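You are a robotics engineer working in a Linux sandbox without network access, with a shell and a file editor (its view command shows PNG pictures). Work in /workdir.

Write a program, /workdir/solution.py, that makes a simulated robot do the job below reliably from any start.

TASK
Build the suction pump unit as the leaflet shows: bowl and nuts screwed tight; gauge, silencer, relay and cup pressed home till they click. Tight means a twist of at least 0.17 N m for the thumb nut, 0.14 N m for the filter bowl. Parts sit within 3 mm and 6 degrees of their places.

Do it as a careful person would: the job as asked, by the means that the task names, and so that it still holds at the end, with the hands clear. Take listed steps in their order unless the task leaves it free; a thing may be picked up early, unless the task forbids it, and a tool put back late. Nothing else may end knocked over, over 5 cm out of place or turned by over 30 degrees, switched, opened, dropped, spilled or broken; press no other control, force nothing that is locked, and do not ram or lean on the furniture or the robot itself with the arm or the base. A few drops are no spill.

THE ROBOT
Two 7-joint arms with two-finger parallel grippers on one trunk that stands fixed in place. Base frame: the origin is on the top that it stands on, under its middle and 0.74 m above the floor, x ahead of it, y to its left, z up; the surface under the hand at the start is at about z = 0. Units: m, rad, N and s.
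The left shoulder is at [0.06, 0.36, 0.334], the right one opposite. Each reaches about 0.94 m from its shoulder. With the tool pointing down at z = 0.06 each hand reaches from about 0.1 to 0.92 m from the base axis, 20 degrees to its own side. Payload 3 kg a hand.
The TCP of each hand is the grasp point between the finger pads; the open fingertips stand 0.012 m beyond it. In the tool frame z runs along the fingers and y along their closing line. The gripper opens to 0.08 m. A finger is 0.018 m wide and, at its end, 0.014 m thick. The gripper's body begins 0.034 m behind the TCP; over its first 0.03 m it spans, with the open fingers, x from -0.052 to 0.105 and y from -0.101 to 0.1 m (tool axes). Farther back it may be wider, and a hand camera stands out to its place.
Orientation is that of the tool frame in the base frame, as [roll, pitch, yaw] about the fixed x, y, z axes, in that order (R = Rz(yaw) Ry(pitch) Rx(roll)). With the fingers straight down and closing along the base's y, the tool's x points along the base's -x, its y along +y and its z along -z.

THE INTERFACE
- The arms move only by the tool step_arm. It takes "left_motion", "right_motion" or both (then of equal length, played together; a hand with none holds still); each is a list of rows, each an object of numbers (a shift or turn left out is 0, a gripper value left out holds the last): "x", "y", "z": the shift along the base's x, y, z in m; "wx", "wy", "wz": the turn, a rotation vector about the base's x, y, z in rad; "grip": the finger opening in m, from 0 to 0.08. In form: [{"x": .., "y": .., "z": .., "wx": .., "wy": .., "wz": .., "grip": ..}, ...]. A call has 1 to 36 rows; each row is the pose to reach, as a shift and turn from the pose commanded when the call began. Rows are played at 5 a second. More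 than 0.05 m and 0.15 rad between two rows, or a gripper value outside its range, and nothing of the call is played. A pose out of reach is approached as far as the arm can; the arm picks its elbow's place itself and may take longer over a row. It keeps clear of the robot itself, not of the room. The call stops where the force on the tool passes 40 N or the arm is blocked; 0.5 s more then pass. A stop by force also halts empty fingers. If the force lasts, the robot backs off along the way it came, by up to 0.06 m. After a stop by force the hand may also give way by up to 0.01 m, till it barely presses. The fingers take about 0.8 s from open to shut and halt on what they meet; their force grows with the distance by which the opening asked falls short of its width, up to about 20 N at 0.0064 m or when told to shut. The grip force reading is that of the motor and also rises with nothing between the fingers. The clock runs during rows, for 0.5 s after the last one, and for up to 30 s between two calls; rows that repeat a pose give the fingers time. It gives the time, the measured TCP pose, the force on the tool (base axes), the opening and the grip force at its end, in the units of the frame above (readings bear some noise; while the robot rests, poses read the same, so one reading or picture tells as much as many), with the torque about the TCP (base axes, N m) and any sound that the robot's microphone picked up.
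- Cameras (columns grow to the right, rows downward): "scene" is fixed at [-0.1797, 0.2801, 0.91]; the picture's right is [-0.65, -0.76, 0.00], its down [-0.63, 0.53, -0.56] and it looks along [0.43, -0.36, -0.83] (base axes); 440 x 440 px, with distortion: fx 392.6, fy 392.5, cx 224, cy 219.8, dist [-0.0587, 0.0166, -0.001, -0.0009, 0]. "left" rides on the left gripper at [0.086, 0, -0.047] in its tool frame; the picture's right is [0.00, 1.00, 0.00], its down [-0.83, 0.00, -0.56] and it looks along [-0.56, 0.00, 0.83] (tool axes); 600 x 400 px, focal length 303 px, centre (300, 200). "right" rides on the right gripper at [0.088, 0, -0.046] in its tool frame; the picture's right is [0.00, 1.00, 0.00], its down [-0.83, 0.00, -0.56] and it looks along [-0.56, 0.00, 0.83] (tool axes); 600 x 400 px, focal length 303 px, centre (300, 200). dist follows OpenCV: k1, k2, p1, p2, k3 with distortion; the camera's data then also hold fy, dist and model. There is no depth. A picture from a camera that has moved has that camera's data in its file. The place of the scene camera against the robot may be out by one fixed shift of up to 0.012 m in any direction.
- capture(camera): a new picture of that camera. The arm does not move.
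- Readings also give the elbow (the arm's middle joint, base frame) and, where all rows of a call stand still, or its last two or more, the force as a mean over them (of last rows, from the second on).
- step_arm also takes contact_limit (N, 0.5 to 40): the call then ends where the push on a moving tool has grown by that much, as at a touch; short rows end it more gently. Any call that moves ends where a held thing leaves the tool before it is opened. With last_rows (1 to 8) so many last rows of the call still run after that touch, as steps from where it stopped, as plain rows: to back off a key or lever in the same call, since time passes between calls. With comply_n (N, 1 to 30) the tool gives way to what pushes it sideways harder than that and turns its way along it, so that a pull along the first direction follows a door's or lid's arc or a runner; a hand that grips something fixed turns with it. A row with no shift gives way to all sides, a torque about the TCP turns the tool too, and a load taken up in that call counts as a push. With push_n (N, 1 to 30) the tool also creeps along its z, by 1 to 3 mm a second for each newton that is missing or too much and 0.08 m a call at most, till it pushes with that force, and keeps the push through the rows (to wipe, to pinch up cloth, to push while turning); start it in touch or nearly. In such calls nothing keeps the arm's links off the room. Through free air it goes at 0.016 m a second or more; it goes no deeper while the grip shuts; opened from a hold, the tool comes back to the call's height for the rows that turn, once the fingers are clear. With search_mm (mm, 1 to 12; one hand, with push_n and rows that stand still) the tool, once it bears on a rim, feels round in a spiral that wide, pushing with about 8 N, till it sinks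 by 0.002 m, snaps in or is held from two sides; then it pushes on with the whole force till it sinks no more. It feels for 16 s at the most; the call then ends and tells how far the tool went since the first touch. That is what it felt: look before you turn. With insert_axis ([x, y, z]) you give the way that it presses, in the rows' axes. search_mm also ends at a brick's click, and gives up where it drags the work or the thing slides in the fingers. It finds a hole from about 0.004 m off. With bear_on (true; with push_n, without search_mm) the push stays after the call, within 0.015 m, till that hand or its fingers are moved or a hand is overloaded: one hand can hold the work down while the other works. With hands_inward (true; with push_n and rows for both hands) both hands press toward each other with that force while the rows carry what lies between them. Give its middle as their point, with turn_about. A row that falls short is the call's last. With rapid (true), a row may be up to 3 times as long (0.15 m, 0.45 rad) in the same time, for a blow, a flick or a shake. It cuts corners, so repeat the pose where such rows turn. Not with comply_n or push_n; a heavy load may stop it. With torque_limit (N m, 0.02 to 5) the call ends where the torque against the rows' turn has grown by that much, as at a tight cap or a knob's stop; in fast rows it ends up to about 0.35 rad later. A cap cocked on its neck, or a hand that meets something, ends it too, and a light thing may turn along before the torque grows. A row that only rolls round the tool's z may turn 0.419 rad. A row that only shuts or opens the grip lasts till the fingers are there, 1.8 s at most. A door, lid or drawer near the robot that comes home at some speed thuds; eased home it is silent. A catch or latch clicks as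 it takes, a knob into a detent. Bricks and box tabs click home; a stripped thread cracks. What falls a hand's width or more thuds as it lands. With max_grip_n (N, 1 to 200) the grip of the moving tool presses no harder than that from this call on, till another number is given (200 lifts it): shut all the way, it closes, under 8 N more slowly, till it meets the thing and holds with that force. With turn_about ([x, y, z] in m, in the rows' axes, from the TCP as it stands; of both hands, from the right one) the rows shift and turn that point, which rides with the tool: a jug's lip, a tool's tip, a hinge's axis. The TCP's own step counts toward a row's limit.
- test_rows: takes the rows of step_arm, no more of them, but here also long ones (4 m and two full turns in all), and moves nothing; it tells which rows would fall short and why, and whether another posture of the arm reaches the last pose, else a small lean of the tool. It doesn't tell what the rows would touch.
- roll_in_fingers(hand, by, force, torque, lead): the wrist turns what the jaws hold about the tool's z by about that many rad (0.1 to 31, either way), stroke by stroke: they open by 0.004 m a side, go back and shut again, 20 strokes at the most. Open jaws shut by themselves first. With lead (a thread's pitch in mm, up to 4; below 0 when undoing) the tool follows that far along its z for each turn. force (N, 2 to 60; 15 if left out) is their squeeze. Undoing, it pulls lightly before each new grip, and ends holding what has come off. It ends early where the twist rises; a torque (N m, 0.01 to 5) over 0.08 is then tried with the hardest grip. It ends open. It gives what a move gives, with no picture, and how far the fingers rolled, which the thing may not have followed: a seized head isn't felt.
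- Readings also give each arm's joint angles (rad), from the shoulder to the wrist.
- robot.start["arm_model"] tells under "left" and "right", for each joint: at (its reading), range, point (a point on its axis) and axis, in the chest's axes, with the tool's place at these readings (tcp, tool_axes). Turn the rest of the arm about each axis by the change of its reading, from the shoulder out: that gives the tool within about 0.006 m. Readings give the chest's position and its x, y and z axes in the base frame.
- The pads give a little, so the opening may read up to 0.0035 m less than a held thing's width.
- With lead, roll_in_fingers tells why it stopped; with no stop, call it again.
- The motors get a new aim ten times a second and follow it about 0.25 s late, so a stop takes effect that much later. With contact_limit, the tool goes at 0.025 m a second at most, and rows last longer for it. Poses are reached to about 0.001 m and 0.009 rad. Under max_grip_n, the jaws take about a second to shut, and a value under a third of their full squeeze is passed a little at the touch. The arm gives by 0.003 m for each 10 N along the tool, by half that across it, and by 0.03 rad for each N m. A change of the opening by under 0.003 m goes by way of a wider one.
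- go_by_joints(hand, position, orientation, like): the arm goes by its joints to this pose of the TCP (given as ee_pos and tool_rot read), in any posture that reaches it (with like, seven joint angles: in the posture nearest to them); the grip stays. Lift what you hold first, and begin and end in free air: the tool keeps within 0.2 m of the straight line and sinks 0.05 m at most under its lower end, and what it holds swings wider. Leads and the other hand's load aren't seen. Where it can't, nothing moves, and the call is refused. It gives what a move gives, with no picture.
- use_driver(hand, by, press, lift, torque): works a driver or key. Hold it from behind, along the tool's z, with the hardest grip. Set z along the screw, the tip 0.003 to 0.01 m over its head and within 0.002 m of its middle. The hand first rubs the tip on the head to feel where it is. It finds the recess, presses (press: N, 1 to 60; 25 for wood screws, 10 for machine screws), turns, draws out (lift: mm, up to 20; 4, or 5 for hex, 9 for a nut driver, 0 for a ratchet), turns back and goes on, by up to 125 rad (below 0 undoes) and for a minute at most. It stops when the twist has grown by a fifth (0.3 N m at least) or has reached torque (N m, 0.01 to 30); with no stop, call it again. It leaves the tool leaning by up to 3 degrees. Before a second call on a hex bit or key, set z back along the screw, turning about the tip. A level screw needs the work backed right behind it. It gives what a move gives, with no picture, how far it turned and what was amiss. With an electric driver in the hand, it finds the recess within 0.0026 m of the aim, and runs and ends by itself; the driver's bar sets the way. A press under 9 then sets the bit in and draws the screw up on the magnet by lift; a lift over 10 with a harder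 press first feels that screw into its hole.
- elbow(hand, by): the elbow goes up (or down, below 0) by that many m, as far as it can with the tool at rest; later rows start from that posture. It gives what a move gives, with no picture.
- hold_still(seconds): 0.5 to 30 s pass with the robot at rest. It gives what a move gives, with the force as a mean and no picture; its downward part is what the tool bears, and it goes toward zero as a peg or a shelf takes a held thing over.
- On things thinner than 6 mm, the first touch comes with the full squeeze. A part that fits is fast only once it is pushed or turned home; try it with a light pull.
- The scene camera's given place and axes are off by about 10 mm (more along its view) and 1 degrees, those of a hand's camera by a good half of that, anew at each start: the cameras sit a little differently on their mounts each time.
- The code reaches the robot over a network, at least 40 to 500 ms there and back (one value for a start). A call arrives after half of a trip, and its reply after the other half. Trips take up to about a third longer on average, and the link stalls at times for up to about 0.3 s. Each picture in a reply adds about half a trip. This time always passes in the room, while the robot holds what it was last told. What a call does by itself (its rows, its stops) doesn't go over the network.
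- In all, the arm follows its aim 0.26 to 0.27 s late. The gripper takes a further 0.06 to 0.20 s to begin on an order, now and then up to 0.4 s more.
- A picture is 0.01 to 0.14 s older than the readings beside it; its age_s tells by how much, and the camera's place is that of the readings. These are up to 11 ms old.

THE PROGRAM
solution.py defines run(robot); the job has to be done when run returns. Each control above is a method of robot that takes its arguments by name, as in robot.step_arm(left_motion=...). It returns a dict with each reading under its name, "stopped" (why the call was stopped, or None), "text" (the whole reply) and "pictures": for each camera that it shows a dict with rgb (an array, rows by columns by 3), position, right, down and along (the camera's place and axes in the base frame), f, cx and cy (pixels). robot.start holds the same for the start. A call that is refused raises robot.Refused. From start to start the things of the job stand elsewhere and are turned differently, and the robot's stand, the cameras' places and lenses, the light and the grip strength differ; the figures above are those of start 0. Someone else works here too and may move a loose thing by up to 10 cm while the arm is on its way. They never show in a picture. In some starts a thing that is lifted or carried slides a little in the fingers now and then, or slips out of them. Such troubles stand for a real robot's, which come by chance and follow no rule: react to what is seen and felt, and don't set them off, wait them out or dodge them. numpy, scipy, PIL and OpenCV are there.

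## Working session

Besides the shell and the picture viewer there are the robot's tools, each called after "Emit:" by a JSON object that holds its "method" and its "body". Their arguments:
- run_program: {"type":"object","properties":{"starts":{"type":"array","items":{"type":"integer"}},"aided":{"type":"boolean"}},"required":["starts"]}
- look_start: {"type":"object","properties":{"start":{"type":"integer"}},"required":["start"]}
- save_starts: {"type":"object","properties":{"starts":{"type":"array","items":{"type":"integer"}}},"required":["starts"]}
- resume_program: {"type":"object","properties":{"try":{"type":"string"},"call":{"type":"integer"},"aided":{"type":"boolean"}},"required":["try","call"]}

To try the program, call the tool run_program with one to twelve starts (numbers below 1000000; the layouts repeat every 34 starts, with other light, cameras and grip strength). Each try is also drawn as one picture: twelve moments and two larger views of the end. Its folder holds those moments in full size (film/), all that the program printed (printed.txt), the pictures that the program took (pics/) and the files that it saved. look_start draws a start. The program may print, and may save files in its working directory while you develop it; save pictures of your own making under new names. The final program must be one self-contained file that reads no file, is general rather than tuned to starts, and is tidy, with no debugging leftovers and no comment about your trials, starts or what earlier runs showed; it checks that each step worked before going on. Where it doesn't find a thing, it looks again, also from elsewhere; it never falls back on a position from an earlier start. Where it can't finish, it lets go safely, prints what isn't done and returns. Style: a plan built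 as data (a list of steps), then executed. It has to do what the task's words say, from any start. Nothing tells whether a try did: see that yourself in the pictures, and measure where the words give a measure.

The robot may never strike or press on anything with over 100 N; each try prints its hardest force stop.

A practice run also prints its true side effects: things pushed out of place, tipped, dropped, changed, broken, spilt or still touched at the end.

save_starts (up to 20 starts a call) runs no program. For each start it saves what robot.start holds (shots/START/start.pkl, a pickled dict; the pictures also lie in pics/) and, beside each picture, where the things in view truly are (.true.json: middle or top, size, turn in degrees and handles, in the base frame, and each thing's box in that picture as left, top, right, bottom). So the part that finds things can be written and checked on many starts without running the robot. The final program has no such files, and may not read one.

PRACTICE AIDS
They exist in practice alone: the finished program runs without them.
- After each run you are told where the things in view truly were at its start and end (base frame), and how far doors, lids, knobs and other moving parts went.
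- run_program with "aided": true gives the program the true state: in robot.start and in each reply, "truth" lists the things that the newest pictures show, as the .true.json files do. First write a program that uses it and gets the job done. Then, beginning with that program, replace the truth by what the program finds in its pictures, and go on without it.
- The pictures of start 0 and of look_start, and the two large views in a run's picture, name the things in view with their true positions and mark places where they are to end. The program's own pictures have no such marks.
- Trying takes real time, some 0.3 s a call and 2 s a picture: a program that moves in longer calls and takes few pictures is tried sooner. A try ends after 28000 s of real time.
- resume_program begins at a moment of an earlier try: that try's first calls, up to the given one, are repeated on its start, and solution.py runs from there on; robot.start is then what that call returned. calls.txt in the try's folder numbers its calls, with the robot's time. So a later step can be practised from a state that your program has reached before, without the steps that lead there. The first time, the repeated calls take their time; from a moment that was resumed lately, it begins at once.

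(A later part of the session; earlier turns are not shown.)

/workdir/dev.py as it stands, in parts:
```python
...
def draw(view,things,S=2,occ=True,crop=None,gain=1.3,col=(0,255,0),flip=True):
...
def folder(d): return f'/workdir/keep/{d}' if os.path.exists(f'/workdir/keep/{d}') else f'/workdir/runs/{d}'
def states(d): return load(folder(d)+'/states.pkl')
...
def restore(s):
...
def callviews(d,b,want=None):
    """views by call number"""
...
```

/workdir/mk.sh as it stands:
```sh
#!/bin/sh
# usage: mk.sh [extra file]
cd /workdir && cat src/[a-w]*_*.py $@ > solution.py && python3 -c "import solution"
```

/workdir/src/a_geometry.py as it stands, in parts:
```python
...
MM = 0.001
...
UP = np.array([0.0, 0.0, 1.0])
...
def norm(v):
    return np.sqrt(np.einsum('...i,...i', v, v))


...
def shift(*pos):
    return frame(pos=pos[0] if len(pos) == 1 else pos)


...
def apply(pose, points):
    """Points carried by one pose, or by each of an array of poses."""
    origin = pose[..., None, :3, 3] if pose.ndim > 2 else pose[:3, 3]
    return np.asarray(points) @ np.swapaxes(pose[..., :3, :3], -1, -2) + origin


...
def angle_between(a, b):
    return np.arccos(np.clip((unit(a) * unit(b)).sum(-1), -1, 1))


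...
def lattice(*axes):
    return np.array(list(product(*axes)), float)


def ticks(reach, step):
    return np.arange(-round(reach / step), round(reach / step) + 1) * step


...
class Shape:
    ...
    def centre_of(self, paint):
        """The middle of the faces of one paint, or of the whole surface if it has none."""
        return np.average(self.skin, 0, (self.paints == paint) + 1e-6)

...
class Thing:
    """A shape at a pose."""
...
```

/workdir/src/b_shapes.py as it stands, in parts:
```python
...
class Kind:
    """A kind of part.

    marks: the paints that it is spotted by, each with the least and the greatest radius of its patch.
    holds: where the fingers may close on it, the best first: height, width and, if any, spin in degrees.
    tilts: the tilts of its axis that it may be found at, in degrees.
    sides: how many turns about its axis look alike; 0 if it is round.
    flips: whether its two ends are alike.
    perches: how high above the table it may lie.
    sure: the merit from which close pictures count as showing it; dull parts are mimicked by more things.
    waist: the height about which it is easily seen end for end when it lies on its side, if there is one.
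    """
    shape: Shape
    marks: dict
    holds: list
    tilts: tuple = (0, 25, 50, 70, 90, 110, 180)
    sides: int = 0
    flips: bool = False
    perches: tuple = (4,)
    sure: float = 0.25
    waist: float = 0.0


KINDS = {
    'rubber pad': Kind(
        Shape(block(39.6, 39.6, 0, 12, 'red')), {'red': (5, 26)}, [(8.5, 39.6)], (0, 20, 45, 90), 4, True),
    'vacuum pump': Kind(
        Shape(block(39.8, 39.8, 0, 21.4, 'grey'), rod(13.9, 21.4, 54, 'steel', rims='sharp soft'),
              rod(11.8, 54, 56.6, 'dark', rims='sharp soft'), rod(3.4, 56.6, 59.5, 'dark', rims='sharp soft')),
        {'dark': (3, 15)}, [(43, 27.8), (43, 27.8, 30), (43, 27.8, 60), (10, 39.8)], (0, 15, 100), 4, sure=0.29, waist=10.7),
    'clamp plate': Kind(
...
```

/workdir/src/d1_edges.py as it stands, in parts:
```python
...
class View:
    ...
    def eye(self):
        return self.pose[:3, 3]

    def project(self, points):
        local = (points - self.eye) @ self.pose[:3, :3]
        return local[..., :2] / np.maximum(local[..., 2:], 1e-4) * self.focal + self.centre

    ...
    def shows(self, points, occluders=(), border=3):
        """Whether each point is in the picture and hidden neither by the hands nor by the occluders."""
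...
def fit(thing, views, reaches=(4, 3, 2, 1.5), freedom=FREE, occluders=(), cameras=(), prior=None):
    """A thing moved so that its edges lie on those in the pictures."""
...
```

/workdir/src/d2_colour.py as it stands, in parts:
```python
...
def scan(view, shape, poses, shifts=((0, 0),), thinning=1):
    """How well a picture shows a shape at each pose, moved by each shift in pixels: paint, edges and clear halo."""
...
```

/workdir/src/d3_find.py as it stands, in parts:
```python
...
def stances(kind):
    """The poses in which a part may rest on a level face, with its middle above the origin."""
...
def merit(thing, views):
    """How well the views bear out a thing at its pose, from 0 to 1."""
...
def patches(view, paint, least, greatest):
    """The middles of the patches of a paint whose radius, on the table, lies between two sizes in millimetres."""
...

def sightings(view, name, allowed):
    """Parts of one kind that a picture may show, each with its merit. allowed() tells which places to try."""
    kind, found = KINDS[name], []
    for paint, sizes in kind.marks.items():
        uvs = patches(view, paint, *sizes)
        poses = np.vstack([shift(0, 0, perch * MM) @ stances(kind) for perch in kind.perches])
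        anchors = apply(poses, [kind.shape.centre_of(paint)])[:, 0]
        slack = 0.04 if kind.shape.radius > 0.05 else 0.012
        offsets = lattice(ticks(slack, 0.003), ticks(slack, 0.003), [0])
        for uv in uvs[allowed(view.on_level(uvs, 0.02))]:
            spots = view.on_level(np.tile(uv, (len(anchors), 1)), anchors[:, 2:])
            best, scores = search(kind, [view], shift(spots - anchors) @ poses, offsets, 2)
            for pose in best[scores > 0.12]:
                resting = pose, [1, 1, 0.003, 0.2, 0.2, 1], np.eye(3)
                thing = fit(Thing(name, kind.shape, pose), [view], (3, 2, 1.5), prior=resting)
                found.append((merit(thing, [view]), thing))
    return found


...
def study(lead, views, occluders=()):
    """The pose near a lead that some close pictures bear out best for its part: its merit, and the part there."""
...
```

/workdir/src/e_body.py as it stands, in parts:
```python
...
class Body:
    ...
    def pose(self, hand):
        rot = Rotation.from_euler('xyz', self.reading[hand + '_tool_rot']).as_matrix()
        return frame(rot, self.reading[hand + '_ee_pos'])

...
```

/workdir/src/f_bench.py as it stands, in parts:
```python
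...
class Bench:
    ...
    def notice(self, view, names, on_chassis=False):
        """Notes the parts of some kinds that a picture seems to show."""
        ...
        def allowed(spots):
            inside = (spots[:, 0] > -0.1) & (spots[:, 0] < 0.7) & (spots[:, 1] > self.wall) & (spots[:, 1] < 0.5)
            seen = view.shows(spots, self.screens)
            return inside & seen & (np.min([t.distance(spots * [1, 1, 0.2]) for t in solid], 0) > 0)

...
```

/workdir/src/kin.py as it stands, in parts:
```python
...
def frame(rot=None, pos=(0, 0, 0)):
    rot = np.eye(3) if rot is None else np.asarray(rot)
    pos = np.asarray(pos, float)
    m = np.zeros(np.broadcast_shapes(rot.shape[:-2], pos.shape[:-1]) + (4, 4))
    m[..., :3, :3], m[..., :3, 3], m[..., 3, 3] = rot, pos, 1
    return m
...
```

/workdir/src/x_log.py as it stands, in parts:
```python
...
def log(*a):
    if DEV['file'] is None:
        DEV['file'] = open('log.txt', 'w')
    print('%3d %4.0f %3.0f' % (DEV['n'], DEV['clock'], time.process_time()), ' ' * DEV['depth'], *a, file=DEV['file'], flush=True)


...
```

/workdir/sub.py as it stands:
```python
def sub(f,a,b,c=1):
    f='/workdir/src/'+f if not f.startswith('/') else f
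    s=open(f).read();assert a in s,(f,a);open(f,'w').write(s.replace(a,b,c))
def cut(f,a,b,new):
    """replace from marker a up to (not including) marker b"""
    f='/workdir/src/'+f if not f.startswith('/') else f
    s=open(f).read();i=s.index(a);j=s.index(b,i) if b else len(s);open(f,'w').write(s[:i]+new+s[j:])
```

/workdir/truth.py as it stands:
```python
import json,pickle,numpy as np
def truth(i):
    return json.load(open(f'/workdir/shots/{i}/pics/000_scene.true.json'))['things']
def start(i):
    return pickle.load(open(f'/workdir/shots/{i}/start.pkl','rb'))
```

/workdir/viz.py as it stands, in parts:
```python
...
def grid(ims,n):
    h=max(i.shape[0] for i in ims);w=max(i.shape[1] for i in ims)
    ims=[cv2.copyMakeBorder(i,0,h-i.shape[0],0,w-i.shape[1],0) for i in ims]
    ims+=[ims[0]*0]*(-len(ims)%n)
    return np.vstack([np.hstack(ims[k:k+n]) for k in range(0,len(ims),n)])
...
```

View /workdir/pics/p115.png

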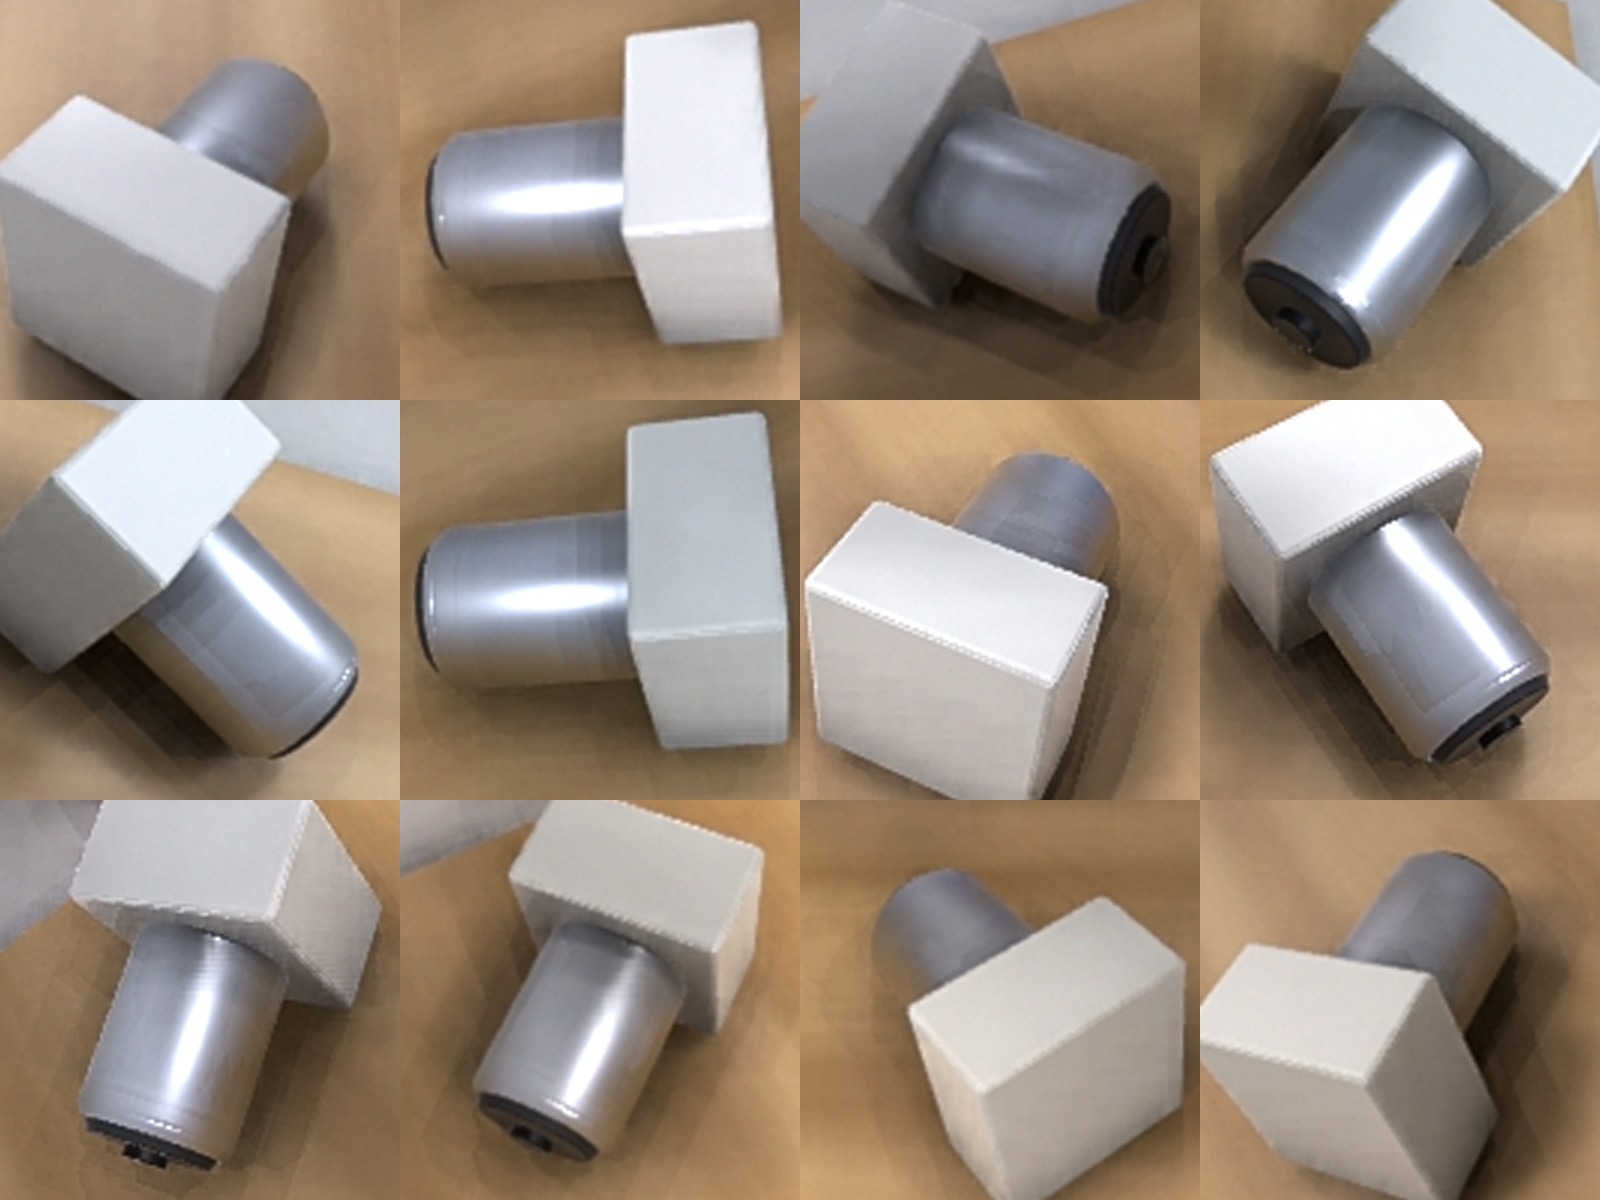

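```bash
cd /workdir; cat src/f_bench.py
```

```text
# ---------------------------------------------------------------- what is known about the bench

HEADINGS = np.arange(12) * np.pi / 6
FAINT = 0.2


def fence(*solids):
    return Thing('fence', Shape(*solids, spacing=1))


# Routes keep above LOW_ZONE. Until the room has been measured, they also keep out of the zones where it might be.
LOW_ZONE = fence(slab(-200, 800, -1400, 700, 0, 50))
UNKNOWN_ZONES = fence(
    slab(-200, 800, -1400, 700, 0, 110), slab(700, 900, -1400, 900, 0, 1500),
    Solid(slab(450, 900, -1400, 400, 0, 0).lower, slab(650, 900, -1400, 400, 0, 320).upper, 'grey'))


def overlap(a, b):
    return min(a.distance(b.centre), b.distance(a.centre)) < 0.003


def behind_balls(eye, points, balls, radii):
    """Whether any of some balls lies between an eye and each point."""
    rays = points - eye
    along = np.clip(rays @ (balls - eye).T / (rays * rays).sum(1)[:, None], 0, 1)
    return (norm(eye + along[..., None] * rays[:, None] - balls) < radii).any(1)


class Bench:
    """The room and the work as the cameras have shown them, and the ways to move and look among them."""

    def __init__(self, body, kit):
        self.body, self.kit, self.held = body, Counter(kit), None
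        self.cameras = {h: Camera(h, inv(body.pose(h)) @ given_pose(body.reading['pictures'][h])) for h in HANDS}
        self.shunned, self.trails = ({hand: [] for hand in HANDS} for _ in range(2))
        self.wall, self.furniture, self.screens = -0.52, [UNKNOWN_ZONES], [FEET, POLE]
        self.chassis, self.boards, self.cables, self.fitted = None, [], [], []
        self.leads, self.last_seen = {}, {}

    # ---- the model

    def unfitted(self):
        """How many parts of each kind must be lying about."""
        return self.kit - Counter(part.name for part in self.fitted + [self.held] if part)

    def loose(self):
        """The likeliest reading of the leads: no two parts in one place, and no more of a kind than there are."""
        kept, left = [], self.unfitted()
        for lead in sorted(self.leads, key=self.leads.get, reverse=True):
            if left[lead.name] and not any(overlap(lead, other) for other in kept):
                kept.append(lead)
                left[lead.name] -= 1
        return kept

    def assembly(self, without=None):
        """The chassis and the parts fitted to it, whose poses are kept in its frame."""
        parts = [t.at(self.chassis.pose @ t.pose) for t in self.fitted if t is not without]
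        return [self.chassis] + parts if self.chassis else []

    def things(self, without=None):
        return [t for t in self.assembly(without) + self.boards + self.cables + self.loose() if t is not without]

    def space(self, hand, things, other_q=None, transit=False):
        walls = [fence(slab(-1000, 1000, -2000, self.wall / MM + 12 * transit, 0, 1500))] + self.furniture + [LOW_ZONE] * transit
        other_q = RESTS[OTHER[hand]][0] if other_q is None else other_q
        return Space(hand, self.body.limits[hand], walls, things, other_q, self.shunned[hand])

    def forget(self, thing):
        self.leads = {lead: score for lead, score in self.leads.items() if not overlap(lead, thing)}

    # ---- moving

    def travel(self, hand, postures):
        """Takes an arm through free air to the first of some postures that it can get to, and tells which."""
        body, opening, trail = self.body, self.body.opening(hand), self.trails[hand]
        space = self.space(hand, self.things(), body.joints(OTHER[hand]), transit=True)
        load = self.held.grasp.load if self.held and self.held.hand == hand else None

        def slide_to(q):
            return np.abs(q - body.joints(hand)).max() < 0.01 or body.glide(hand, forward(hand, q)[7], 8)

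        def advance(start, q):
            """A leg that the robot refuses is halved, and the tool slides along the short piece that stays refused."""
            if body.swing_to(hand, q):
                return norm((forward(hand, body.joints(hand)) - forward(hand, q))[:, :3, 3]).max() < 0.04
            if np.abs(q - start).max() > 0.3:
                return advance(start, (start + q) / 2) and advance((start + q) / 2, q)
            pose = forward(hand, q)[7]
            line = body.line_to(hand, pose)
            return space.allows(line) and np.abs(line[-1] - q).max() < 0.35 and body.reaches(hand, pose) and slide_to(q)

        def swing_to(q):
            trail.append(body.joints(hand))
            stops = waypoints(hand, trail[-1], q)
            if not (arrived := all(map(advance, stops, stops[1:]))):
                self.shunned[hand].append(q)
            return arrived

        slide_to(space.roomier(body.joints(hand), opening, load))
        for k, q in enumerate(postures[:5]):
            goal = space.roomier(q, opening, load)
            for _ in range(2):
                if not (way := space.route(body.joints(hand), goal, opening, load, trail[-12:])):
                    break
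                if all(map(swing_to, way)) and (goal is q or slide_to(q)):
                    return k
        self.shunned[hand] += list(postures[:5])
        raise Trouble(f'the {hand} arm found no way')

    def rest(self, hand):
        if np.abs(self.body.joints(hand) - RESTS[hand])[:, :6].max(1).min() > 0.1:
            self.travel(hand, RESTS[hand])
        self.trails[hand].clear()

    def park(self, hand):
        """Takes an arm to its rest, and the other one first if that is in the way."""
        try:
            self.rest(hand)
        except Trouble:
            self.rest(OTHER[hand])
            self.rest(hand)

    def free_spots(self, name):
        """Level spots with room all round for a part, other than where it was, the best first."""
        spots = lattice(np.arange(0.16, 0.52, 0.02), np.arange(self.wall + 0.12, 0.3, 0.02), [0.004])
        spots = spots[norm((spots - self.last_seen[name])[:, :2]) > 0.05]
        ring = spots[:, None] + 0.035 * turn(2, HEADINGS)[:, 0]
        on_board = np.min([board.distance(ring) for board in self.boards], 0) < 0
        spots[:, 2] = BOARD_TOP * on_board[:, 0]
        raised = np.vstack([points[points[:, 2] > BOARD_TOP * (t in self.boards) + 0.002, :2]
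                            for t in self.things() for points in [t.cloud()]])
        room = np.min([cKDTree(raised).query(spots[:, :2])[0], FEET.distance(spots) - 0.06]
                      + [t.distance(spots + 0.004 * UP) - 0.03 for t in self.screens], 0)
        remote = norm(spots - self.chassis.centre) + 2 * np.maximum(0, np.abs(spots[:, 1]) - 0.25)
        return spots[np.argsort(0.05 * remote + 0.05 * np.ptp(on_board * 1, axis=1) - np.minimum(room, 0.11))]

    # ---- looking

    def snap(self, hand):
        picture = self.body.call('capture', camera=hand)['pictures'][hand]
        other = self.holder() if self.held and self.held.hand != hand else ()
        return View(picture, self.cameras[hand], self.body.pose(hand), self.body.opening(hand), other)

    def look(self, target, distance, tilt, hands=None, headings=HEADINGS, unlike=(), cover=None):
        """A picture of a point from about that far off and that far from plumb, or None if no camera gets there.

        It is taken from another side than the views in unlike, and shows as many of the points in cover as it can.
        """
        target = np.asarray(target, float)
        reach, heading, pitch, lean = lattice(distance * np.array([1, 1.25, 1.55]), headings,
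                                              tilt + np.array([0, -0.25, 0.25, 0.5]), (0, 0.4, -0.4)).T
        rots = turn(2, heading) @ turn(0, lean) @ turn(1, np.arccos(MOUNT[2, 2]) - pitch) @ DOWN
        tools = frame(rots, target - reach[:, None] * (rots @ MOUNT[:3, 2]) - rots @ MOUNT[:3, 3])
        eyes = tools @ MOUNT
        costs = 2 * np.abs(angle_between(-eyes[:, :3, 2], UP) - tilt) + 8 * (reach - distance)
        for view in unlike:
            costs += np.interp(angle_between(eyes[:, :3, 2], view.pose[:3, 2]), (0, 0.25, 0.9), (6, 2, 0))
            costs += np.maximum(0, 1.2 - angle_between(eyes[:, :3, 0], view.pose[:3, 0]))
        if cover is not None:
            local = apply(inv(eyes), cover[norm(cover - target) < 0.35])
            costs -= 3 * (np.abs(local[..., :2]) < local[..., 2:] * [0.8, 0.5]).all(-1).mean(1)
        near = [t for t in self.things() if t.distance(target) > 0.008] + self.holder()
        for thing, offset in product(self.screens + near, ((0.012, 0, 0), (-0.012, 0, 0), (0, 0.012, 0), (0, -0.012, 0))):
            costs += thing.hides(eyes[:, :3, 3], np.tile(target + offset, (len(eyes), 1)))
        for hand in hands or sorted(HANDS, key=lambda h: norm(BASES[h] - target) + 0.1 * (h == 'left')):
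            space = self.space(hand, self.things(), self.body.joints(OTHER[hand]) if self.held else None, transit=True)
            usable = np.flatnonzero(space.hand_gap(tools, 0.08) > 0.02)
            usable = usable[np.argsort(costs[usable])[:150]]
            which, q = space.solutions(tools[usable], 0.2)
            prices = costs[usable][which] + 0.3 * np.abs(q - self.body.joints(hand)).max(1)
            prices[space.strain(q) > 4] = np.inf
            postures = [q for _, k, q in space.choices(which, q, prices, 10, 0.02)
                        if not self.behind_arm(hand, q, eyes[usable[k], :3, 3], target[None])[0]]
            try:
                if postures:
                    self.held or self.park(OTHER[hand])
                    self.travel(hand, postures)
                    return self.snap(hand)
            except Trouble:
                continue
        return None

    def holder(self):
        """The hand that holds a part, if one does, as a thing that hides others."""
        hands = [self.held.hand] if self.held else []
        return [Thing('hand', hand_shape(round(self.body.opening(hand), 4)), self.body.pose(hand)) for hand in hands]

    def both_views(self, target):
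        """Pictures of the held part: by its hand's camera and, if it can get there, by the other one from aslant."""
        hand = self.held.hand
        heading = np.arctan2(*self.body.pose(hand)[1::-1, 1])
        side = self.look(target, 0.21, 1.0, [OTHER[hand]], heading + np.radians([35, -35, 55, -55, 125, -125, 145, -145]))
        self.rest(OTHER[hand])
        return [self.snap(hand)] + [side] * bool(side)

    @staticmethod
    def behind_arm(hand, q, eye, points):
        upper = BALL_LINKS <= 4
        return behind_balls(eye, points, link_balls(hand, forward(hand, q))[upper], BALL_RADII[upper])

    def look_round(self, target, sights, hands=None):
        """Pictures of a point from different sides, one for each distance and tilt as far as they can be had."""
        views = []
        for distance, tilt in sights:
            views += filter(None, [self.look(target, distance, tilt, hands, unlike=views)])
        return views

    def sweep(self, distance, tilt, least, near=None):
        """Pictures that cover the table, those near a point first, till no patch of so many unseen spots is left."""
        unseen = lattice(np.arange(-0.02, 0.6, 0.025), np.arange(self.wall + 0.02, 0.36, 0.025), [0.02])
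        unseen = unseen[np.min([t.distance(unseen) for t in self.screens], 0) > 0.012]
        while len(unseen):
            crowd = (norm(unseen[:, None] - unseen) < 0.6 * distance).sum(1)
            if crowd.max() < least:
                return
            target = unseen[(crowd / (1 if near is None else 0.03 + norm(unseen - near))).argmax()]
            view, done = self.look(target, distance, tilt, cover=unseen), norm(unseen - target) < 0.06
            if view:
                seen = view.shows(unseen, self.screens, 30) & (norm(unseen - view.eye) < 1.4 * distance)
                for hand in HANDS:
                    seen &= ~self.behind_arm(hand, self.body.joints(hand), view.eye, unseen)
                done |= seen
                yield view
            unseen = unseen[~done]

    # ---- getting to know the bench

    def survey(self):
        """Finds the room, the chassis, the boards and the parts, and calibrates the cameras on the chassis."""
        self.chassis, self.boards, self.leads = None, [], {}
        self.park('left')
        walls = [self.look((0.3, -0.6, 0), 0.45, 0.75, ['right'], [-QUARTER])]
        if walls[0] is None:
            raise Trouble('the side wall could not be looked at')
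        self.wall = (wall_foot(walls) or self.wall - 0.025) + 0.025
        fronts = self.front_views(0.42)
        overviews = list(self.sweep(0.34, 0, 12))
        self.find_chassis(overviews)
        self.wall = wall_foot(walls + overviews) or self.wall
        self.find_furniture(fronts)
        self.find_boards(overviews)
        for view in overviews:
            self.notice(view, KINDS)

    def find_furniture(self, views):
        leaflet, panel = Thing('leaflet', LEAFLET), Thing('panel', PANEL)
        for distance in (0.5, 0.36, None):
            options = [[locate(leaflet, views, (0.54, y, -1.8), (0.72, y + 0.08, -1.35)) for y in self.wall + ticks(0.2, 0.1) + 0.4],
                       [locate(panel, views, (0.35, self.wall + 0.6, 0), (0.6, self.wall + 1.0, 0), 0.02)]]
            leaflet, panel = (max((fit(t, views, (5, 4, 3, 2), FLAT) for t in kind), key=lambda t: agreement(t, views))
                              for kind in options)
            if min(agreement(leaflet, views), agreement(panel, views)) > 0.3:
                break
            if not distance:
                raise Trouble('the leaflet and the switch panel were not made out')
            views = self.front_views(distance) or views
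        stand = Thing('stand', LEAFLET_STAND, leaflet.pose)
        back = max(0.7, apply(stand.pose, stand.shape.corners)[:, 0].max())
        self.furniture = [stand, panel, fence(slab(back / MM, 1200, -1400, 900, 0, 1500))]
        self.screens, self.cables = [FEET, POLE, stand, panel], [Thing('cables', CABLES, panel.pose)]

    def front_views(self, distance):
        return [view for y, hand in ((self.wall + 0.42, 'right'), (self.wall + 0.85, 'left'))
                if (view := self.look((0.5, y, 0), distance, 0.55, [hand, OTHER[hand]], [0, 0.4, -0.4]))]

    def find_chassis(self, views):
        rough = locate(Thing('chassis', CHASSIS), views, (0.1, self.wall + 0.1, -np.pi), (0.5, 0.25, np.pi))
        self.chassis = rough
        sights = ((0.24, 0.58), (0.24, 0.3), (0.16, 0.58), (0.18, 0.75))
        close = [view for hand in HANDS for view in self.look_round(rough.centre - 0.02 * UP, sights, [hand])]
        if any(sum(view.camera is camera for view in close) < 2 for camera in self.cameras.values()):
            raise Trouble('the chassis could not be looked at with both cameras')
        options = [rough.at(rough.pose @ spin(angle)) for angle in (0, np.pi)]
        self.chassis = calibrate(options, close, views)
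        if agreement(self.chassis, close) < 0.35:
            raise Trouble('the chassis was not made out')

    def find_boards(self, views):
        """Finds two patches of wood, and tells by their edges which is the small board and which the large."""
        taken, readings, score = [self.chassis], [], cache(partial(agreement, views=views, occluders=self.screens))
        for _ in range(2):
            rough = locate(Thing('board', SMALL_BOARD), views, (0.1, self.wall + 0.05, 0), (0.5, 0.3, np.pi),
                           allowed=lambda spots: np.min([t.distance(spots) for t in taken], 0) > 0.05)
            readings.append([max((fit(relocate(Thing('board', shape, rough.pose @ spin(angle)), views, 0.045, 0.15),
                                      views, (6, 4, 3, 2), FLAT, self.screens) for angle in (0, QUARTER)), key=score)
                             for shape in (SMALL_BOARD, LARGE_BOARD)])
            taken.append(max(readings[-1], key=score))
        small, large = max(((a[0], b[1]) for a, b in (readings, readings[::-1])), key=lambda pair: sum(map(score, pair)))
        laden = either_way(Thing('board', LADEN_BOARD, large.pose), views, self.screens)
        self.boards = [either_way(small, views, self.screens), large.at(laden.pose)]

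    # ---- finding the parts

    def notice(self, view, names, on_chassis=False):
        """Notes the parts of some kinds that a picture seems to show."""
        solid = self.screens + ([] if on_chassis else [self.chassis])

        def allowed(spots):
            inside = (spots[:, 0] > -0.1) & (spots[:, 0] < 0.7) & (spots[:, 1] > self.wall) & (spots[:, 1] < 0.5)
            seen = view.shows(spots, self.screens)
            return inside & seen & (np.min([t.distance(spots * [1, 1, 0.2]) for t in solid], 0) > 0)

        for name in names:
            for score, thing in sightings(view, name, allowed):
                rivals = [lead for lead in self.leads if lead.name == name and overlap(lead, thing)]
                if score > max([FAINT] + [self.leads[lead] for lead in rivals]) and not self.is_fixture(thing):
                    self.leads = {lead: s for lead, s in self.leads.items() if lead not in rivals} | {thing: score}

    def is_fixture(self, thing):
        """Whether a supposed part is really a piece of the furniture or the chassis, or one of the parts fitted to it."""
        return (any(t.distance(thing.centre) < (0.015 if t.name == thing.name else 0) for t in self.assembly())
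                or any(t.distance(thing.cloud()).min() < -0.01 for t in self.screens))

    def missing(self):
        return set(self.unfitted() - Counter(lead.name for lead in self.loose() if self.leads[lead] > 2 * FAINT))

    def examine(self, lead):
        """Looks closely at a lead from two sides, and corrects or drops it and the leads round it."""
        views, loose, studied, lost = self.look_round(lead.centre, [(0.16, 0.58)] * 2), self.loose(), [], set()
        self.last_seen.setdefault(lead.name, lead.centre)
        if len(views) < 2:
            del self.leads[lead]
            return []
        self.boards = [fit(board, views, (4, 3, 2), FLAT, self.things(board)) if board.distance(lead.centre) < 0.06 else board
                       for board in self.boards]
        for old in [t for t in self.leads if norm(t.centre - lead.centre) < 0.13]:
            occluders = self.screens + [t for t in self.things() if t.name in KINDS and not overlap(t, old)] + [self.chassis]
            if old is lead or all(view.shows(old.centre[None], occluders, 35)[0] for view in views):
                del self.leads[old]
                score, thing = study(old, views, occluders)
                if score > KINDS[old.name].sure:
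                    self.leads[thing] = score + 0.15
                    studied += [thing] * (old is lead)
                elif old in loose + [lead]:
                    lost.add(old.name)
                    self.last_seen.setdefault(old.name, old.centre)
        self.last_seen.update({thing.name: thing.centre for thing in studied})
        for view in views:
            self.notice(view, lost | self.missing())
        return studied

    def follow_leads(self, name, tried):
        """Examines the two best leads of a kind at places not tried yet, and tells the part if one is borne out."""
        for _ in range(2):
            leads = [t for t in self.leads if t.name == name and all(norm(t.centre - spot) > 0.02 for spot in tried)]
            if not leads:
                return None
            lead = max([t for t in self.loose() if t in leads] or leads, key=self.leads.get)
            tried.append(lead.centre)
            for thing in self.examine(lead):
                if thing in self.loose():
                    return thing
                self.leads.pop(thing, None)
        return None

    def find(self, name):
        """A loose part of a kind, seen closely just now. If no lead is borne out, the table is searched again."""
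        if thing := self.follow_leads(name, []):
            return thing
        for distance, tilt in ((0.28, 0.1), (0.24, 0.55)):
            tried = []
            for view in self.sweep(distance, tilt, 1, self.last_seen.get(name)):
                self.notice(view, self.missing() | {name}, on_chassis=True)
                if thing := self.follow_leads(name, tried):
                    return thing
        raise Trouble(f'no {name} was found')

    def refit_chassis(self, views, occluders=()):
        """Corrects the chassis's pose from close pictures, and tells how far that moved it."""
        old, occluders = self.chassis, [*occluders, *self.assembly()[1:]]
        score = partial(agreement, views=views, occluders=occluders)
        options = [fit(old, views, reaches, FLAT, occluders) for reaches in ((3, 2, 1.5), (8, 6, 4, 3, 2, 1.5))]
        if len(views) < 2 and score(old) > 0.7 * max(map(score, options)) > 0.3:
            return 0.0
        if max(map(score, options)) < 0.45:
            options += [fit(relocate(old, views, *span), views, (5, 3, 2, 1.5), FLAT, occluders)
                        for span in ((0.015, 0.1), (0.1, 0.4))]
        if score(new := max(options, key=score)) < 0.25:
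            raise Trouble('the chassis is not where it was')
        self.chassis = new
        return norm(new.cloud() - old.cloud()).max()
```

```bash
cd /workdir; cat > t116.py <<'E'
from dev import *
ims=[]
K=KINDS['vacuum pump']
for d in ('037_start486','037_start487'):
    L=open(folder(d)+'/log.txt').read()
    nums=[list(map(int,re.findall(r'#(\d+)',l))) for l in L.split('\n') if 'PAIR' in l]
    S=states(d);b=restore([s for s in S if s['tag'].startswith('look')][-1])
    V=callviews(d,b)
    T=[t for t in V[nums[0][0]].truth if t['name']=='vacuum pump'][0];c=np.array(T['centre'])
    best=(0,None)
    for g in nums:
        for pair in (g[:2],g[1:]):
            lead=Thing('vacuum pump',K.shape,frame(np.eye(3),c-K.shape.middle))
            sc,t=study(lead,[V[n] for n in pair],b.screens+[b.chassis])
            print(d,pair,'%.2f t%.0f'%(sc,np.degrees(angle_between(t.axis,UP))),((t.centre-c)*1e3).round(1),t.axis,flush=True)
            best=max(best,(sc,t),key=first)
    t=best[1]
    for n,v in V.items():
        if n<nums[0][0]-3: continue
        uv=v.project(c)
        if not (20<uv[0]<580 and 20<uv[1]<330) or (c-v.eye)@v.pose[:3,2]<0: continue
        s=sightings(v,'vacuum pump',lambda p:np.ones(len(p),bool))
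        near=[round(a,2) for a,x in s if norm(x.centre-c)<.025];far=sorted([round(a,2) for a,x in s if norm(x.centre-c)>=.025])[-3:]
        print(n,'dist %.2f'%norm(v.eye-c),'true merit %.2f'%merit(fit(t,[v],(3,2,1.5)),[v]),np.array(scan(v,t.shape,t.pose[None])).ravel(),near,far)
        if norm(v.eye-c)>.2 and len(ims)<12: ims.append(draw(v,[t],S=3,crop=(c,200)))
cv2.imwrite('pics/p116.png',grid(ims,4))
E
python3 t116.py
```

```text
037_start486 [84, 86] 0.53 t101 [-0.1  0.1  0.7] [ 0.518  0.835 -0.183]
037_start486 [86, 89] 0.40 t99 [0.  0.6 0.4] [ 0.516  0.841 -0.163]
037_start486 [94, 97] 0.47 t100 [ 0.3 -0.   0.2] [ 0.531  0.83  -0.168]
037_start486 [97, 100] 0.50 t100 [ 0.3 -0.1  0.3] [ 0.529  0.831 -0.175]
82 dist 0.30 true merit 0.62 [0.794 0.608 1.   ] [] [0.32, 0.33, 0.33]
84 dist 0.16 true merit 0.68 [0.873 0.649 1.   ] [] [0.13, 0.15, 0.16]
86 dist 0.16 true merit 0.55 [0.772 0.704 1.   ] [] [0.18, 0.19, 0.29]
89 dist 0.16 true merit 0.38 [0.731 0.374 0.97 ] [0.14] [0.16, 0.23, 0.29]
94 dist 0.15 true merit 0.53 [0.811 0.321 0.972] [0.12, 0.35, 0.19] [0.17, 0.19, 0.19]
97 dist 0.15 true merit 0.53 [0.72  0.437 0.999] [] []
100 dist 0.15 true merit 0.56 [0.772 0.592 1.   ] [] [0.13, 0.13, 0.14]
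104 dist 0.43 true merit 0.69 [0.819 0.586 1.   ] [] [0.34, 0.34, 0.35]
106 dist 0.21 true merit 0.74 [0.942 0.594 1.   ] [] [0.15, 0.17, 0.19]
108 dist 0.23 true merit 0.37 [0.458 0.48  1.   ] [] [0.14, 0.18, 0.23]
110 dist 0.23 true merit 0.38 [0.64  0.466 0.804] [] [0.17, 0.19, 0.22]
114 dist 0.44 true merit 0.74 [0.905 0.535 1.   ] [] [0.3, 0.32, 0.34]
127 dist 0.43 true merit 0.67 [0.815 0.52  1.   ] [] [0.27, 0.28, 0.32]
145 dist 0.44 true merit 0.63 [0.83  0.491 0.996] [] [0.31, 0.31, 0.35]
149 dist 0.17 true merit 0.52 [0.781 0.555 0.804] [] [0.13, 0.14, 0.15]
153 dist 0.36 true merit 0.50 [0.86  0.572 0.792] [] [0.28, 0.29, 0.33]
157 dist 0.23 true merit 0.48 [0.809 0.588 0.979] [] [0.13]
159 dist 0.22 true merit 0.43 [0.623 0.538 0.997] [] [0.21, 0.21, 0.23]
161 dist 0.34 true merit 0.60 [0.81  0.533 0.999] [] [0.26, 0.27, 0.3]
172 dist 0.35 true merit 0.54 [0.758 0.53  0.804] [] [0.26, 0.27, 0.33]
213 dist 0.47 true merit 0.61 [0.828 0.486 0.985] [] [0.33, 0.4, 0.42]
037_start487 [81, 83] 0.56 t100 [0.3 0.5 0.8] [ 0.816  0.554 -0.166]
037_start487 [83, 85] 0.53 t101 [0.1 0.4 0.5] [ 0.809  0.559 -0.183]
037_start487 [90, 92] 0.54 t100 [0.3 0.5 0.1] [ 0.809  0.562 -0.171]
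037_start487 [92, 94] 0.59 t100 [0.3 0.4 0.2] [ 0.813  0.556 -0.171]
79 dist 0.30 true merit 0.70 [0.799 0.636 0.999] [] [0.31, 0.34, 0.35]
81 dist 0.16 true merit 0.71 [0.84  0.654 1.   ] [] []
83 dist 0.16 true merit 0.51 [0.771 0.553 0.987] [] [0.13, 0.15, 0.16]
85 dist 0.16 true merit 0.55 [0.778 0.614 0.996] [] [0.29, 0.29, 0.34]
90 dist 0.17 true merit 0.48 [0.72  0.601 0.989] [] [0.22, 0.22, 0.24]
92 dist 0.17 true merit 0.67 [0.86  0.651 1.   ] [] [0.11, 0.11, 0.14]
94 dist 0.17 true merit 0.61 [0.809 0.665 1.   ] [] []
98 dist 0.43 true merit 0.66 [0.85  0.519 0.993] [] [0.31, 0.31, 0.32]
100 dist 0.20 true merit 0.71 [0.892 0.63  0.959] [] [0.18, 0.18, 0.19]
109 dist 0.45 true merit 0.63 [0.822 0.603 1.   ] [] [0.27, 0.27, 0.28]
123 dist 0.36 true merit 0.54 [0.812 0.513 0.854] [] [0.31, 0.31, 0.33]
140 dist 0.45 true merit 0.74 [0.898 0.586 1.   ] [] [0.31, 0.33, 0.33]
152 dist 0.44 true merit 0.82 [0.904 0.58  1.   ] [] [0.32, 0.33, 0.33]
154 dist 0.19 true merit 0.75 [0.918 0.428 0.967] [] [0.16, 0.19, 0.2]
156 dist 0.29 true merit 0.27 [0.335 0.326 0.885] [] [0.17, 0.17, 0.18]
165 dist 0.40 true merit 0.67 [0.787 0.632 1.   ] [] [0.18, 0.2, 0.22]
```

```bash
cd /workdir; python3 - <<'E'
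from sub import *
sub('d3_find.py','''def sightings(view, name, allowed):
    """Parts of one kind that a picture may show, each with its merit. allowed() tells which places to try."""
    kind, found = KINDS[name], []
    for paint, sizes in kind.marks.items():
        uvs = patches(view, paint, *sizes)
        poses = np.vstack([shift(0, 0, perch * MM) @ stances(kind) for perch in kind.perches])
        anchors = apply(poses, [kind.shape.centre_of(paint)])[:, 0]
        slack = 0.04 if kind.shape.radius > 0.05 else 0.012
''','''def tiles(view):
    """The places in a picture of a grid on the table near the camera."""
    spots = lattice(ticks(0.4, 0.05), ticks(0.4, 0.05), [0.02]) + view.eye * [1, 1, 0]
    return view.project(spots[view.shows(spots, ()) & (norm(spots - view.eye) < 0.45)])


def sightings(view, name, allowed):
    """Parts of one kind that a picture may show, each with its merit. allowed() tells which places to try."""
    kind, found = KINDS[name], []
    for paint, sizes in kind.marks.items():
        uvs = patches(view, paint, *sizes) if sizes else tiles(view)
        poses = np.vstack([shift(0, 0, perch * MM) @ stances(kind) for perch in kind.perches])
        anchors = apply(poses, [kind.shape.centre_of(paint)])[:, 0]
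        slack = 0.04 if kind.shape.radius > 0.05 else 0.012 if sizes else 0.027
''')
sub('d3_find.py','''            for pose in best[scores > 0.12]:
                resting''','''            for pose in best[scores > (0.12 if sizes else 0.25)]:
                resting''')
sub('b_shapes.py',"""        {'dark': (3, 15)}, [(43, 27.8), (43, 27.8, 30), (43, 27.8, 60), (10, 39.8)], (0, 15, 100), 4, sure=0.29, waist=10.7),""",
"""        {'dark': (3, 15), 'grey': None}, [(43, 27.8), (43, 27.8, 30), (43, 27.8, 60), (10, 39.8)],
        (0, 15, 100), 4, sure=0.29, waist=10.7),""")
sub('b_shapes.py',"""each with the least and the greatest radius of its patch.
""","""each with the least and the greatest radius of its patch;
        with none for a paint that does not stand out from the table, so that the whole picture is searched.
""")
E
grep -n "def shows" -A8 src/d1_edges.py; grep -n "def ticks" -A4 src/a_geometry.py
cat > t117.py <<'E'
from dev import *
from multiprocessing import Pool
K=KINDS['vacuum pump']
def job(d):
    out=[]
    S=states(d);b=restore([s for s in S if s['tag'].startswith('look')][-1]);n0=[s for s in S if s['tag'].startswith('look')][-1]['n']
    V=callviews(d,b)
    c=np.array([t for t in V[n0].truth if t['name']=='vacuum pump'][0]['centre'])
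    for n,v in V.items():
        if n<n0: continue
        uv=v.project(c)
        if not (20<uv[0]<580 and 20<uv[1]<330) or (c-v.eye)@v.pose[:3,2]<0: continue
        b.leads={};t0=time.time();b.notice(v,['vacuum pump'],True);dt=time.time()-t0
        s=[(a,x) for x,a in b.leads.items()]
        near=[round(a,2) for a,x in s if norm(x.centre-c)<.012];far=sorted([round(a,2) for a,x in s if norm(x.centre-c)>=.012])
        out.append(f"{d} {n} dist {norm(v.eye-c):.2f} {near} {far[-3:]} {len(far)} {dt:.1f}s")
    return out
for o in Pool(2).map(job,('037_start486','037_start487')): print('\n'.join(o))
E
python3 t117.py; nproc
```

```text
63:    def shows(self, points, occluders=(), border=3):
64-        """Whether each point is in the picture and hidden neither by the hands nor by the occluders."""
65-        uv = self.project(points)
66-        seen = ((uv > border) & (uv < self.size - border)).all(-1)
67-        for thing in (*self.hands, *occluders):
68-            index = np.flatnonzero(seen)
69-            if len(index):
70-                seen[index] = ~thing.hides(self.eye, points[index])
71-        return seen
104:def ticks(reach, step):
105-    return np.arange(-round(reach / step), round(reach / step) + 1) * step
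106-
107-
108-def swing(a, b):
037_start486 82 dist 0.30 [0.63] [0.22, 0.24, 0.3] 3 1.3s
037_start486 84 dist 0.16 [] [] 0 0.5s
037_start486 86 dist 0.16 [0.49] [0.29] 1 0.5s
037_start486 89 dist 0.16 [] [0.25] 1 0.6s
037_start486 94 dist 0.15 [0.35] [0.32] 1 0.6s
037_start486 97 dist 0.15 [] [] 0 0.4s
037_start486 100 dist 0.15 [0.2] [] 0 0.3s
037_start486 104 dist 0.43 [0.66] [0.25, 0.27, 0.38] 4 0.7s
037_start486 106 dist 0.21 [0.74] [] 0 0.5s
037_start486 108 dist 0.23 [] [0.23] 1 0.5s
037_start486 110 dist 0.23 [] [0.22] 1 0.3s
037_start486 114 dist 0.44 [0.74] [0.24, 0.24, 0.35] 6 0.7s
037_start486 127 dist 0.43 [0.68] [0.23, 0.24, 0.24] 3 0.4s
037_start486 145 dist 0.44 [0.63] [0.23, 0.28, 0.29] 3 0.6s
037_start486 149 dist 0.17 [] [] 0 0.5s
037_start486 153 dist 0.36 [0.42] [0.25, 0.27] 2 0.7s
037_start486 157 dist 0.23 [0.63] [] 0 0.3s
037_start486 159 dist 0.22 [0.43] [0.21, 0.33] 2 0.4s
037_start486 161 dist 0.34 [0.56] [0.26, 0.3, 0.39] 4 0.8s
037_start486 172 dist 0.35 [0.51] [0.26, 0.28, 0.3] 4 0.7s
037_start486 213 dist 0.47 [] [0.24, 0.29, 0.29] 5 0.3s
037_start487 79 dist 0.30 [0.65] [0.21, 0.24] 2 1.3s
037_start487 81 dist 0.16 [0.66] [] 0 0.5s
037_start487 83 dist 0.16 [] [] 0 0.5s
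037_start487 85 dist 0.16 [] [0.21, 0.29, 0.29] 5 0.7s
037_start487 90 dist 0.17 [] [0.22, 0.24] 2 0.5s
037_start487 92 dist 0.17 [] [] 0 0.4s
037_start487 94 dist 0.17 [0.45] [0.26] 1 0.3s
037_start487 98 dist 0.43 [0.62] [0.26, 0.28, 0.29] 9 0.7s
037_start487 100 dist 0.20 [] [] 0 0.5s
037_start487 109 dist 0.45 [] [0.24, 0.25, 0.26] 5 0.4s
037_start487 123 dist 0.36 [0.51] [0.22, 0.24, 0.26] 9 0.8s
037_start487 140 dist 0.45 [0.76] [0.21, 0.23, 0.27] 3 0.6s
037_start487 152 dist 0.44 [0.79] [0.2, 0.22, 0.28] 3 0.7s
037_start487 154 dist 0.19 [0.59] [] 0 0.5s
037_start487 156 dist 0.29 [] [] 0 0.5s
037_start487 165 dist 0.40 [0.65] [] 0 0.4s
2
```

```bash
cd /workdir; cat > t118.py <<'E'
from dev import *
from multiprocessing import Pool
def job(d):
    S=states(d);s=[s for s in S if s['boards']][0];b=restore(s)
    L=open(folder(d)+'/log.txt').read()
    nums=[int(m) for m in re.findall(r'look .* 0\.34 0 .*= view#(\d+)',L) if int(m)<=s['n']]
    V=callviews(d,b,nums)
    T=[t for v in V.values() for t in v.truth or [] if t['name']=='vacuum pump']
    if not T: return d+' no truth'
    c=np.array(T[0]['centre']);b.leads={};t0=time.time()
    for v in V.values(): b.notice(v,['vacuum pump'])
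    s=[(a,x) for x,a in b.leads.items()]
    near=[round(a,2) for a,x in s if norm(x.centre-c)<.015];far=sorted([round(a,2) for a,x in s if norm(x.centre-c)>=.015])
    return f"{d} {len(V)} {near} {far[-3:]} {len(far)} {time.time()-t0:.1f}s"
for o in Pool(2).map(job,[os.path.basename(f) for f in sorted(glob.glob('keep/029_*')+glob.glob('keep/030_*'))]): print(o)
E
timeout 400 python3 t118.py; ./mk.sh src/x_log.py; cat dry.sh
```

```text
029_start206 5 [0.68] [0.29, 0.3, 0.3] 8 3.0s
029_start216 6 [0.67] [0.29, 0.3, 0.34] 12 3.2s
029_start217 6 [0.6] [0.23, 0.28, 0.39] 6 2.7s
029_start219 9 [0.71] [0.32, 0.37, 0.38] 18 5.2s
029_start220 5 [0.6] [0.29, 0.31, 0.32] 10 2.6s
029_start221 6 [0.71] [0.35, 0.4, 0.4] 13 2.7s
029_start225 9 [0.59] [0.31, 0.31, 0.32] 20 3.5s
029_start226 7 [0.74] [0.32, 0.35, 0.36] 15 2.8s
029_start227 8 [0.65] [0.29, 0.31, 0.34] 10 3.3s
029_start229 7 [0.63] [0.29, 0.3, 0.32] 18 3.5s
029_start231 6 [0.69] [0.28, 0.29, 0.29] 7 2.3s
029_start232 7 [0.65] [0.32, 0.34, 0.35] 10 2.8s
030_start238 5 [0.7] [0.28, 0.3, 0.33] 10 2.0s
030_start239 5 [0.71] [0.27, 0.28, 0.28] 9 2.0s
030_start242 6 [0.55] [0.38, 0.38, 0.44] 13 2.5s
030_start244 6 [0.71] [0.27, 0.29, 0.3] 8 2.4s
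030_start247 6 [0.59] [0.32, 0.32, 0.33] 18 2.5s
030_start252 6 [0.53] [0.32, 0.32, 0.35] 10 2.3s
030_start256 6 [0.66] [0.24, 0.33, 0.34] 8 2.3s
030_start258 6 [0.55] [0.29, 0.31, 0.32] 8 2.4s
030_start262 7 [0.63] [0.28, 0.29, 0.33] 10 2.6s
030_start267 5 [0.55] [0.3, 0.31, 0.32] 10 2.1s
030_start268 6 [0.73] [0.28, 0.3, 0.34] 11 2.5s
030_start269 7 [0.65] [0.33, 0.34, 0.35] 13 2.7s
#!/bin/sh
# dry.sh script [layouts] : runs on two cores
s=$1; shift; L=${@:-$(seq 0 33)}
echo $L | tr ' ' '\n' | xargs -P2 -n1 python3 $s > o1.txt 2>&1; sort -s -n -k1,1 o1.txt
```

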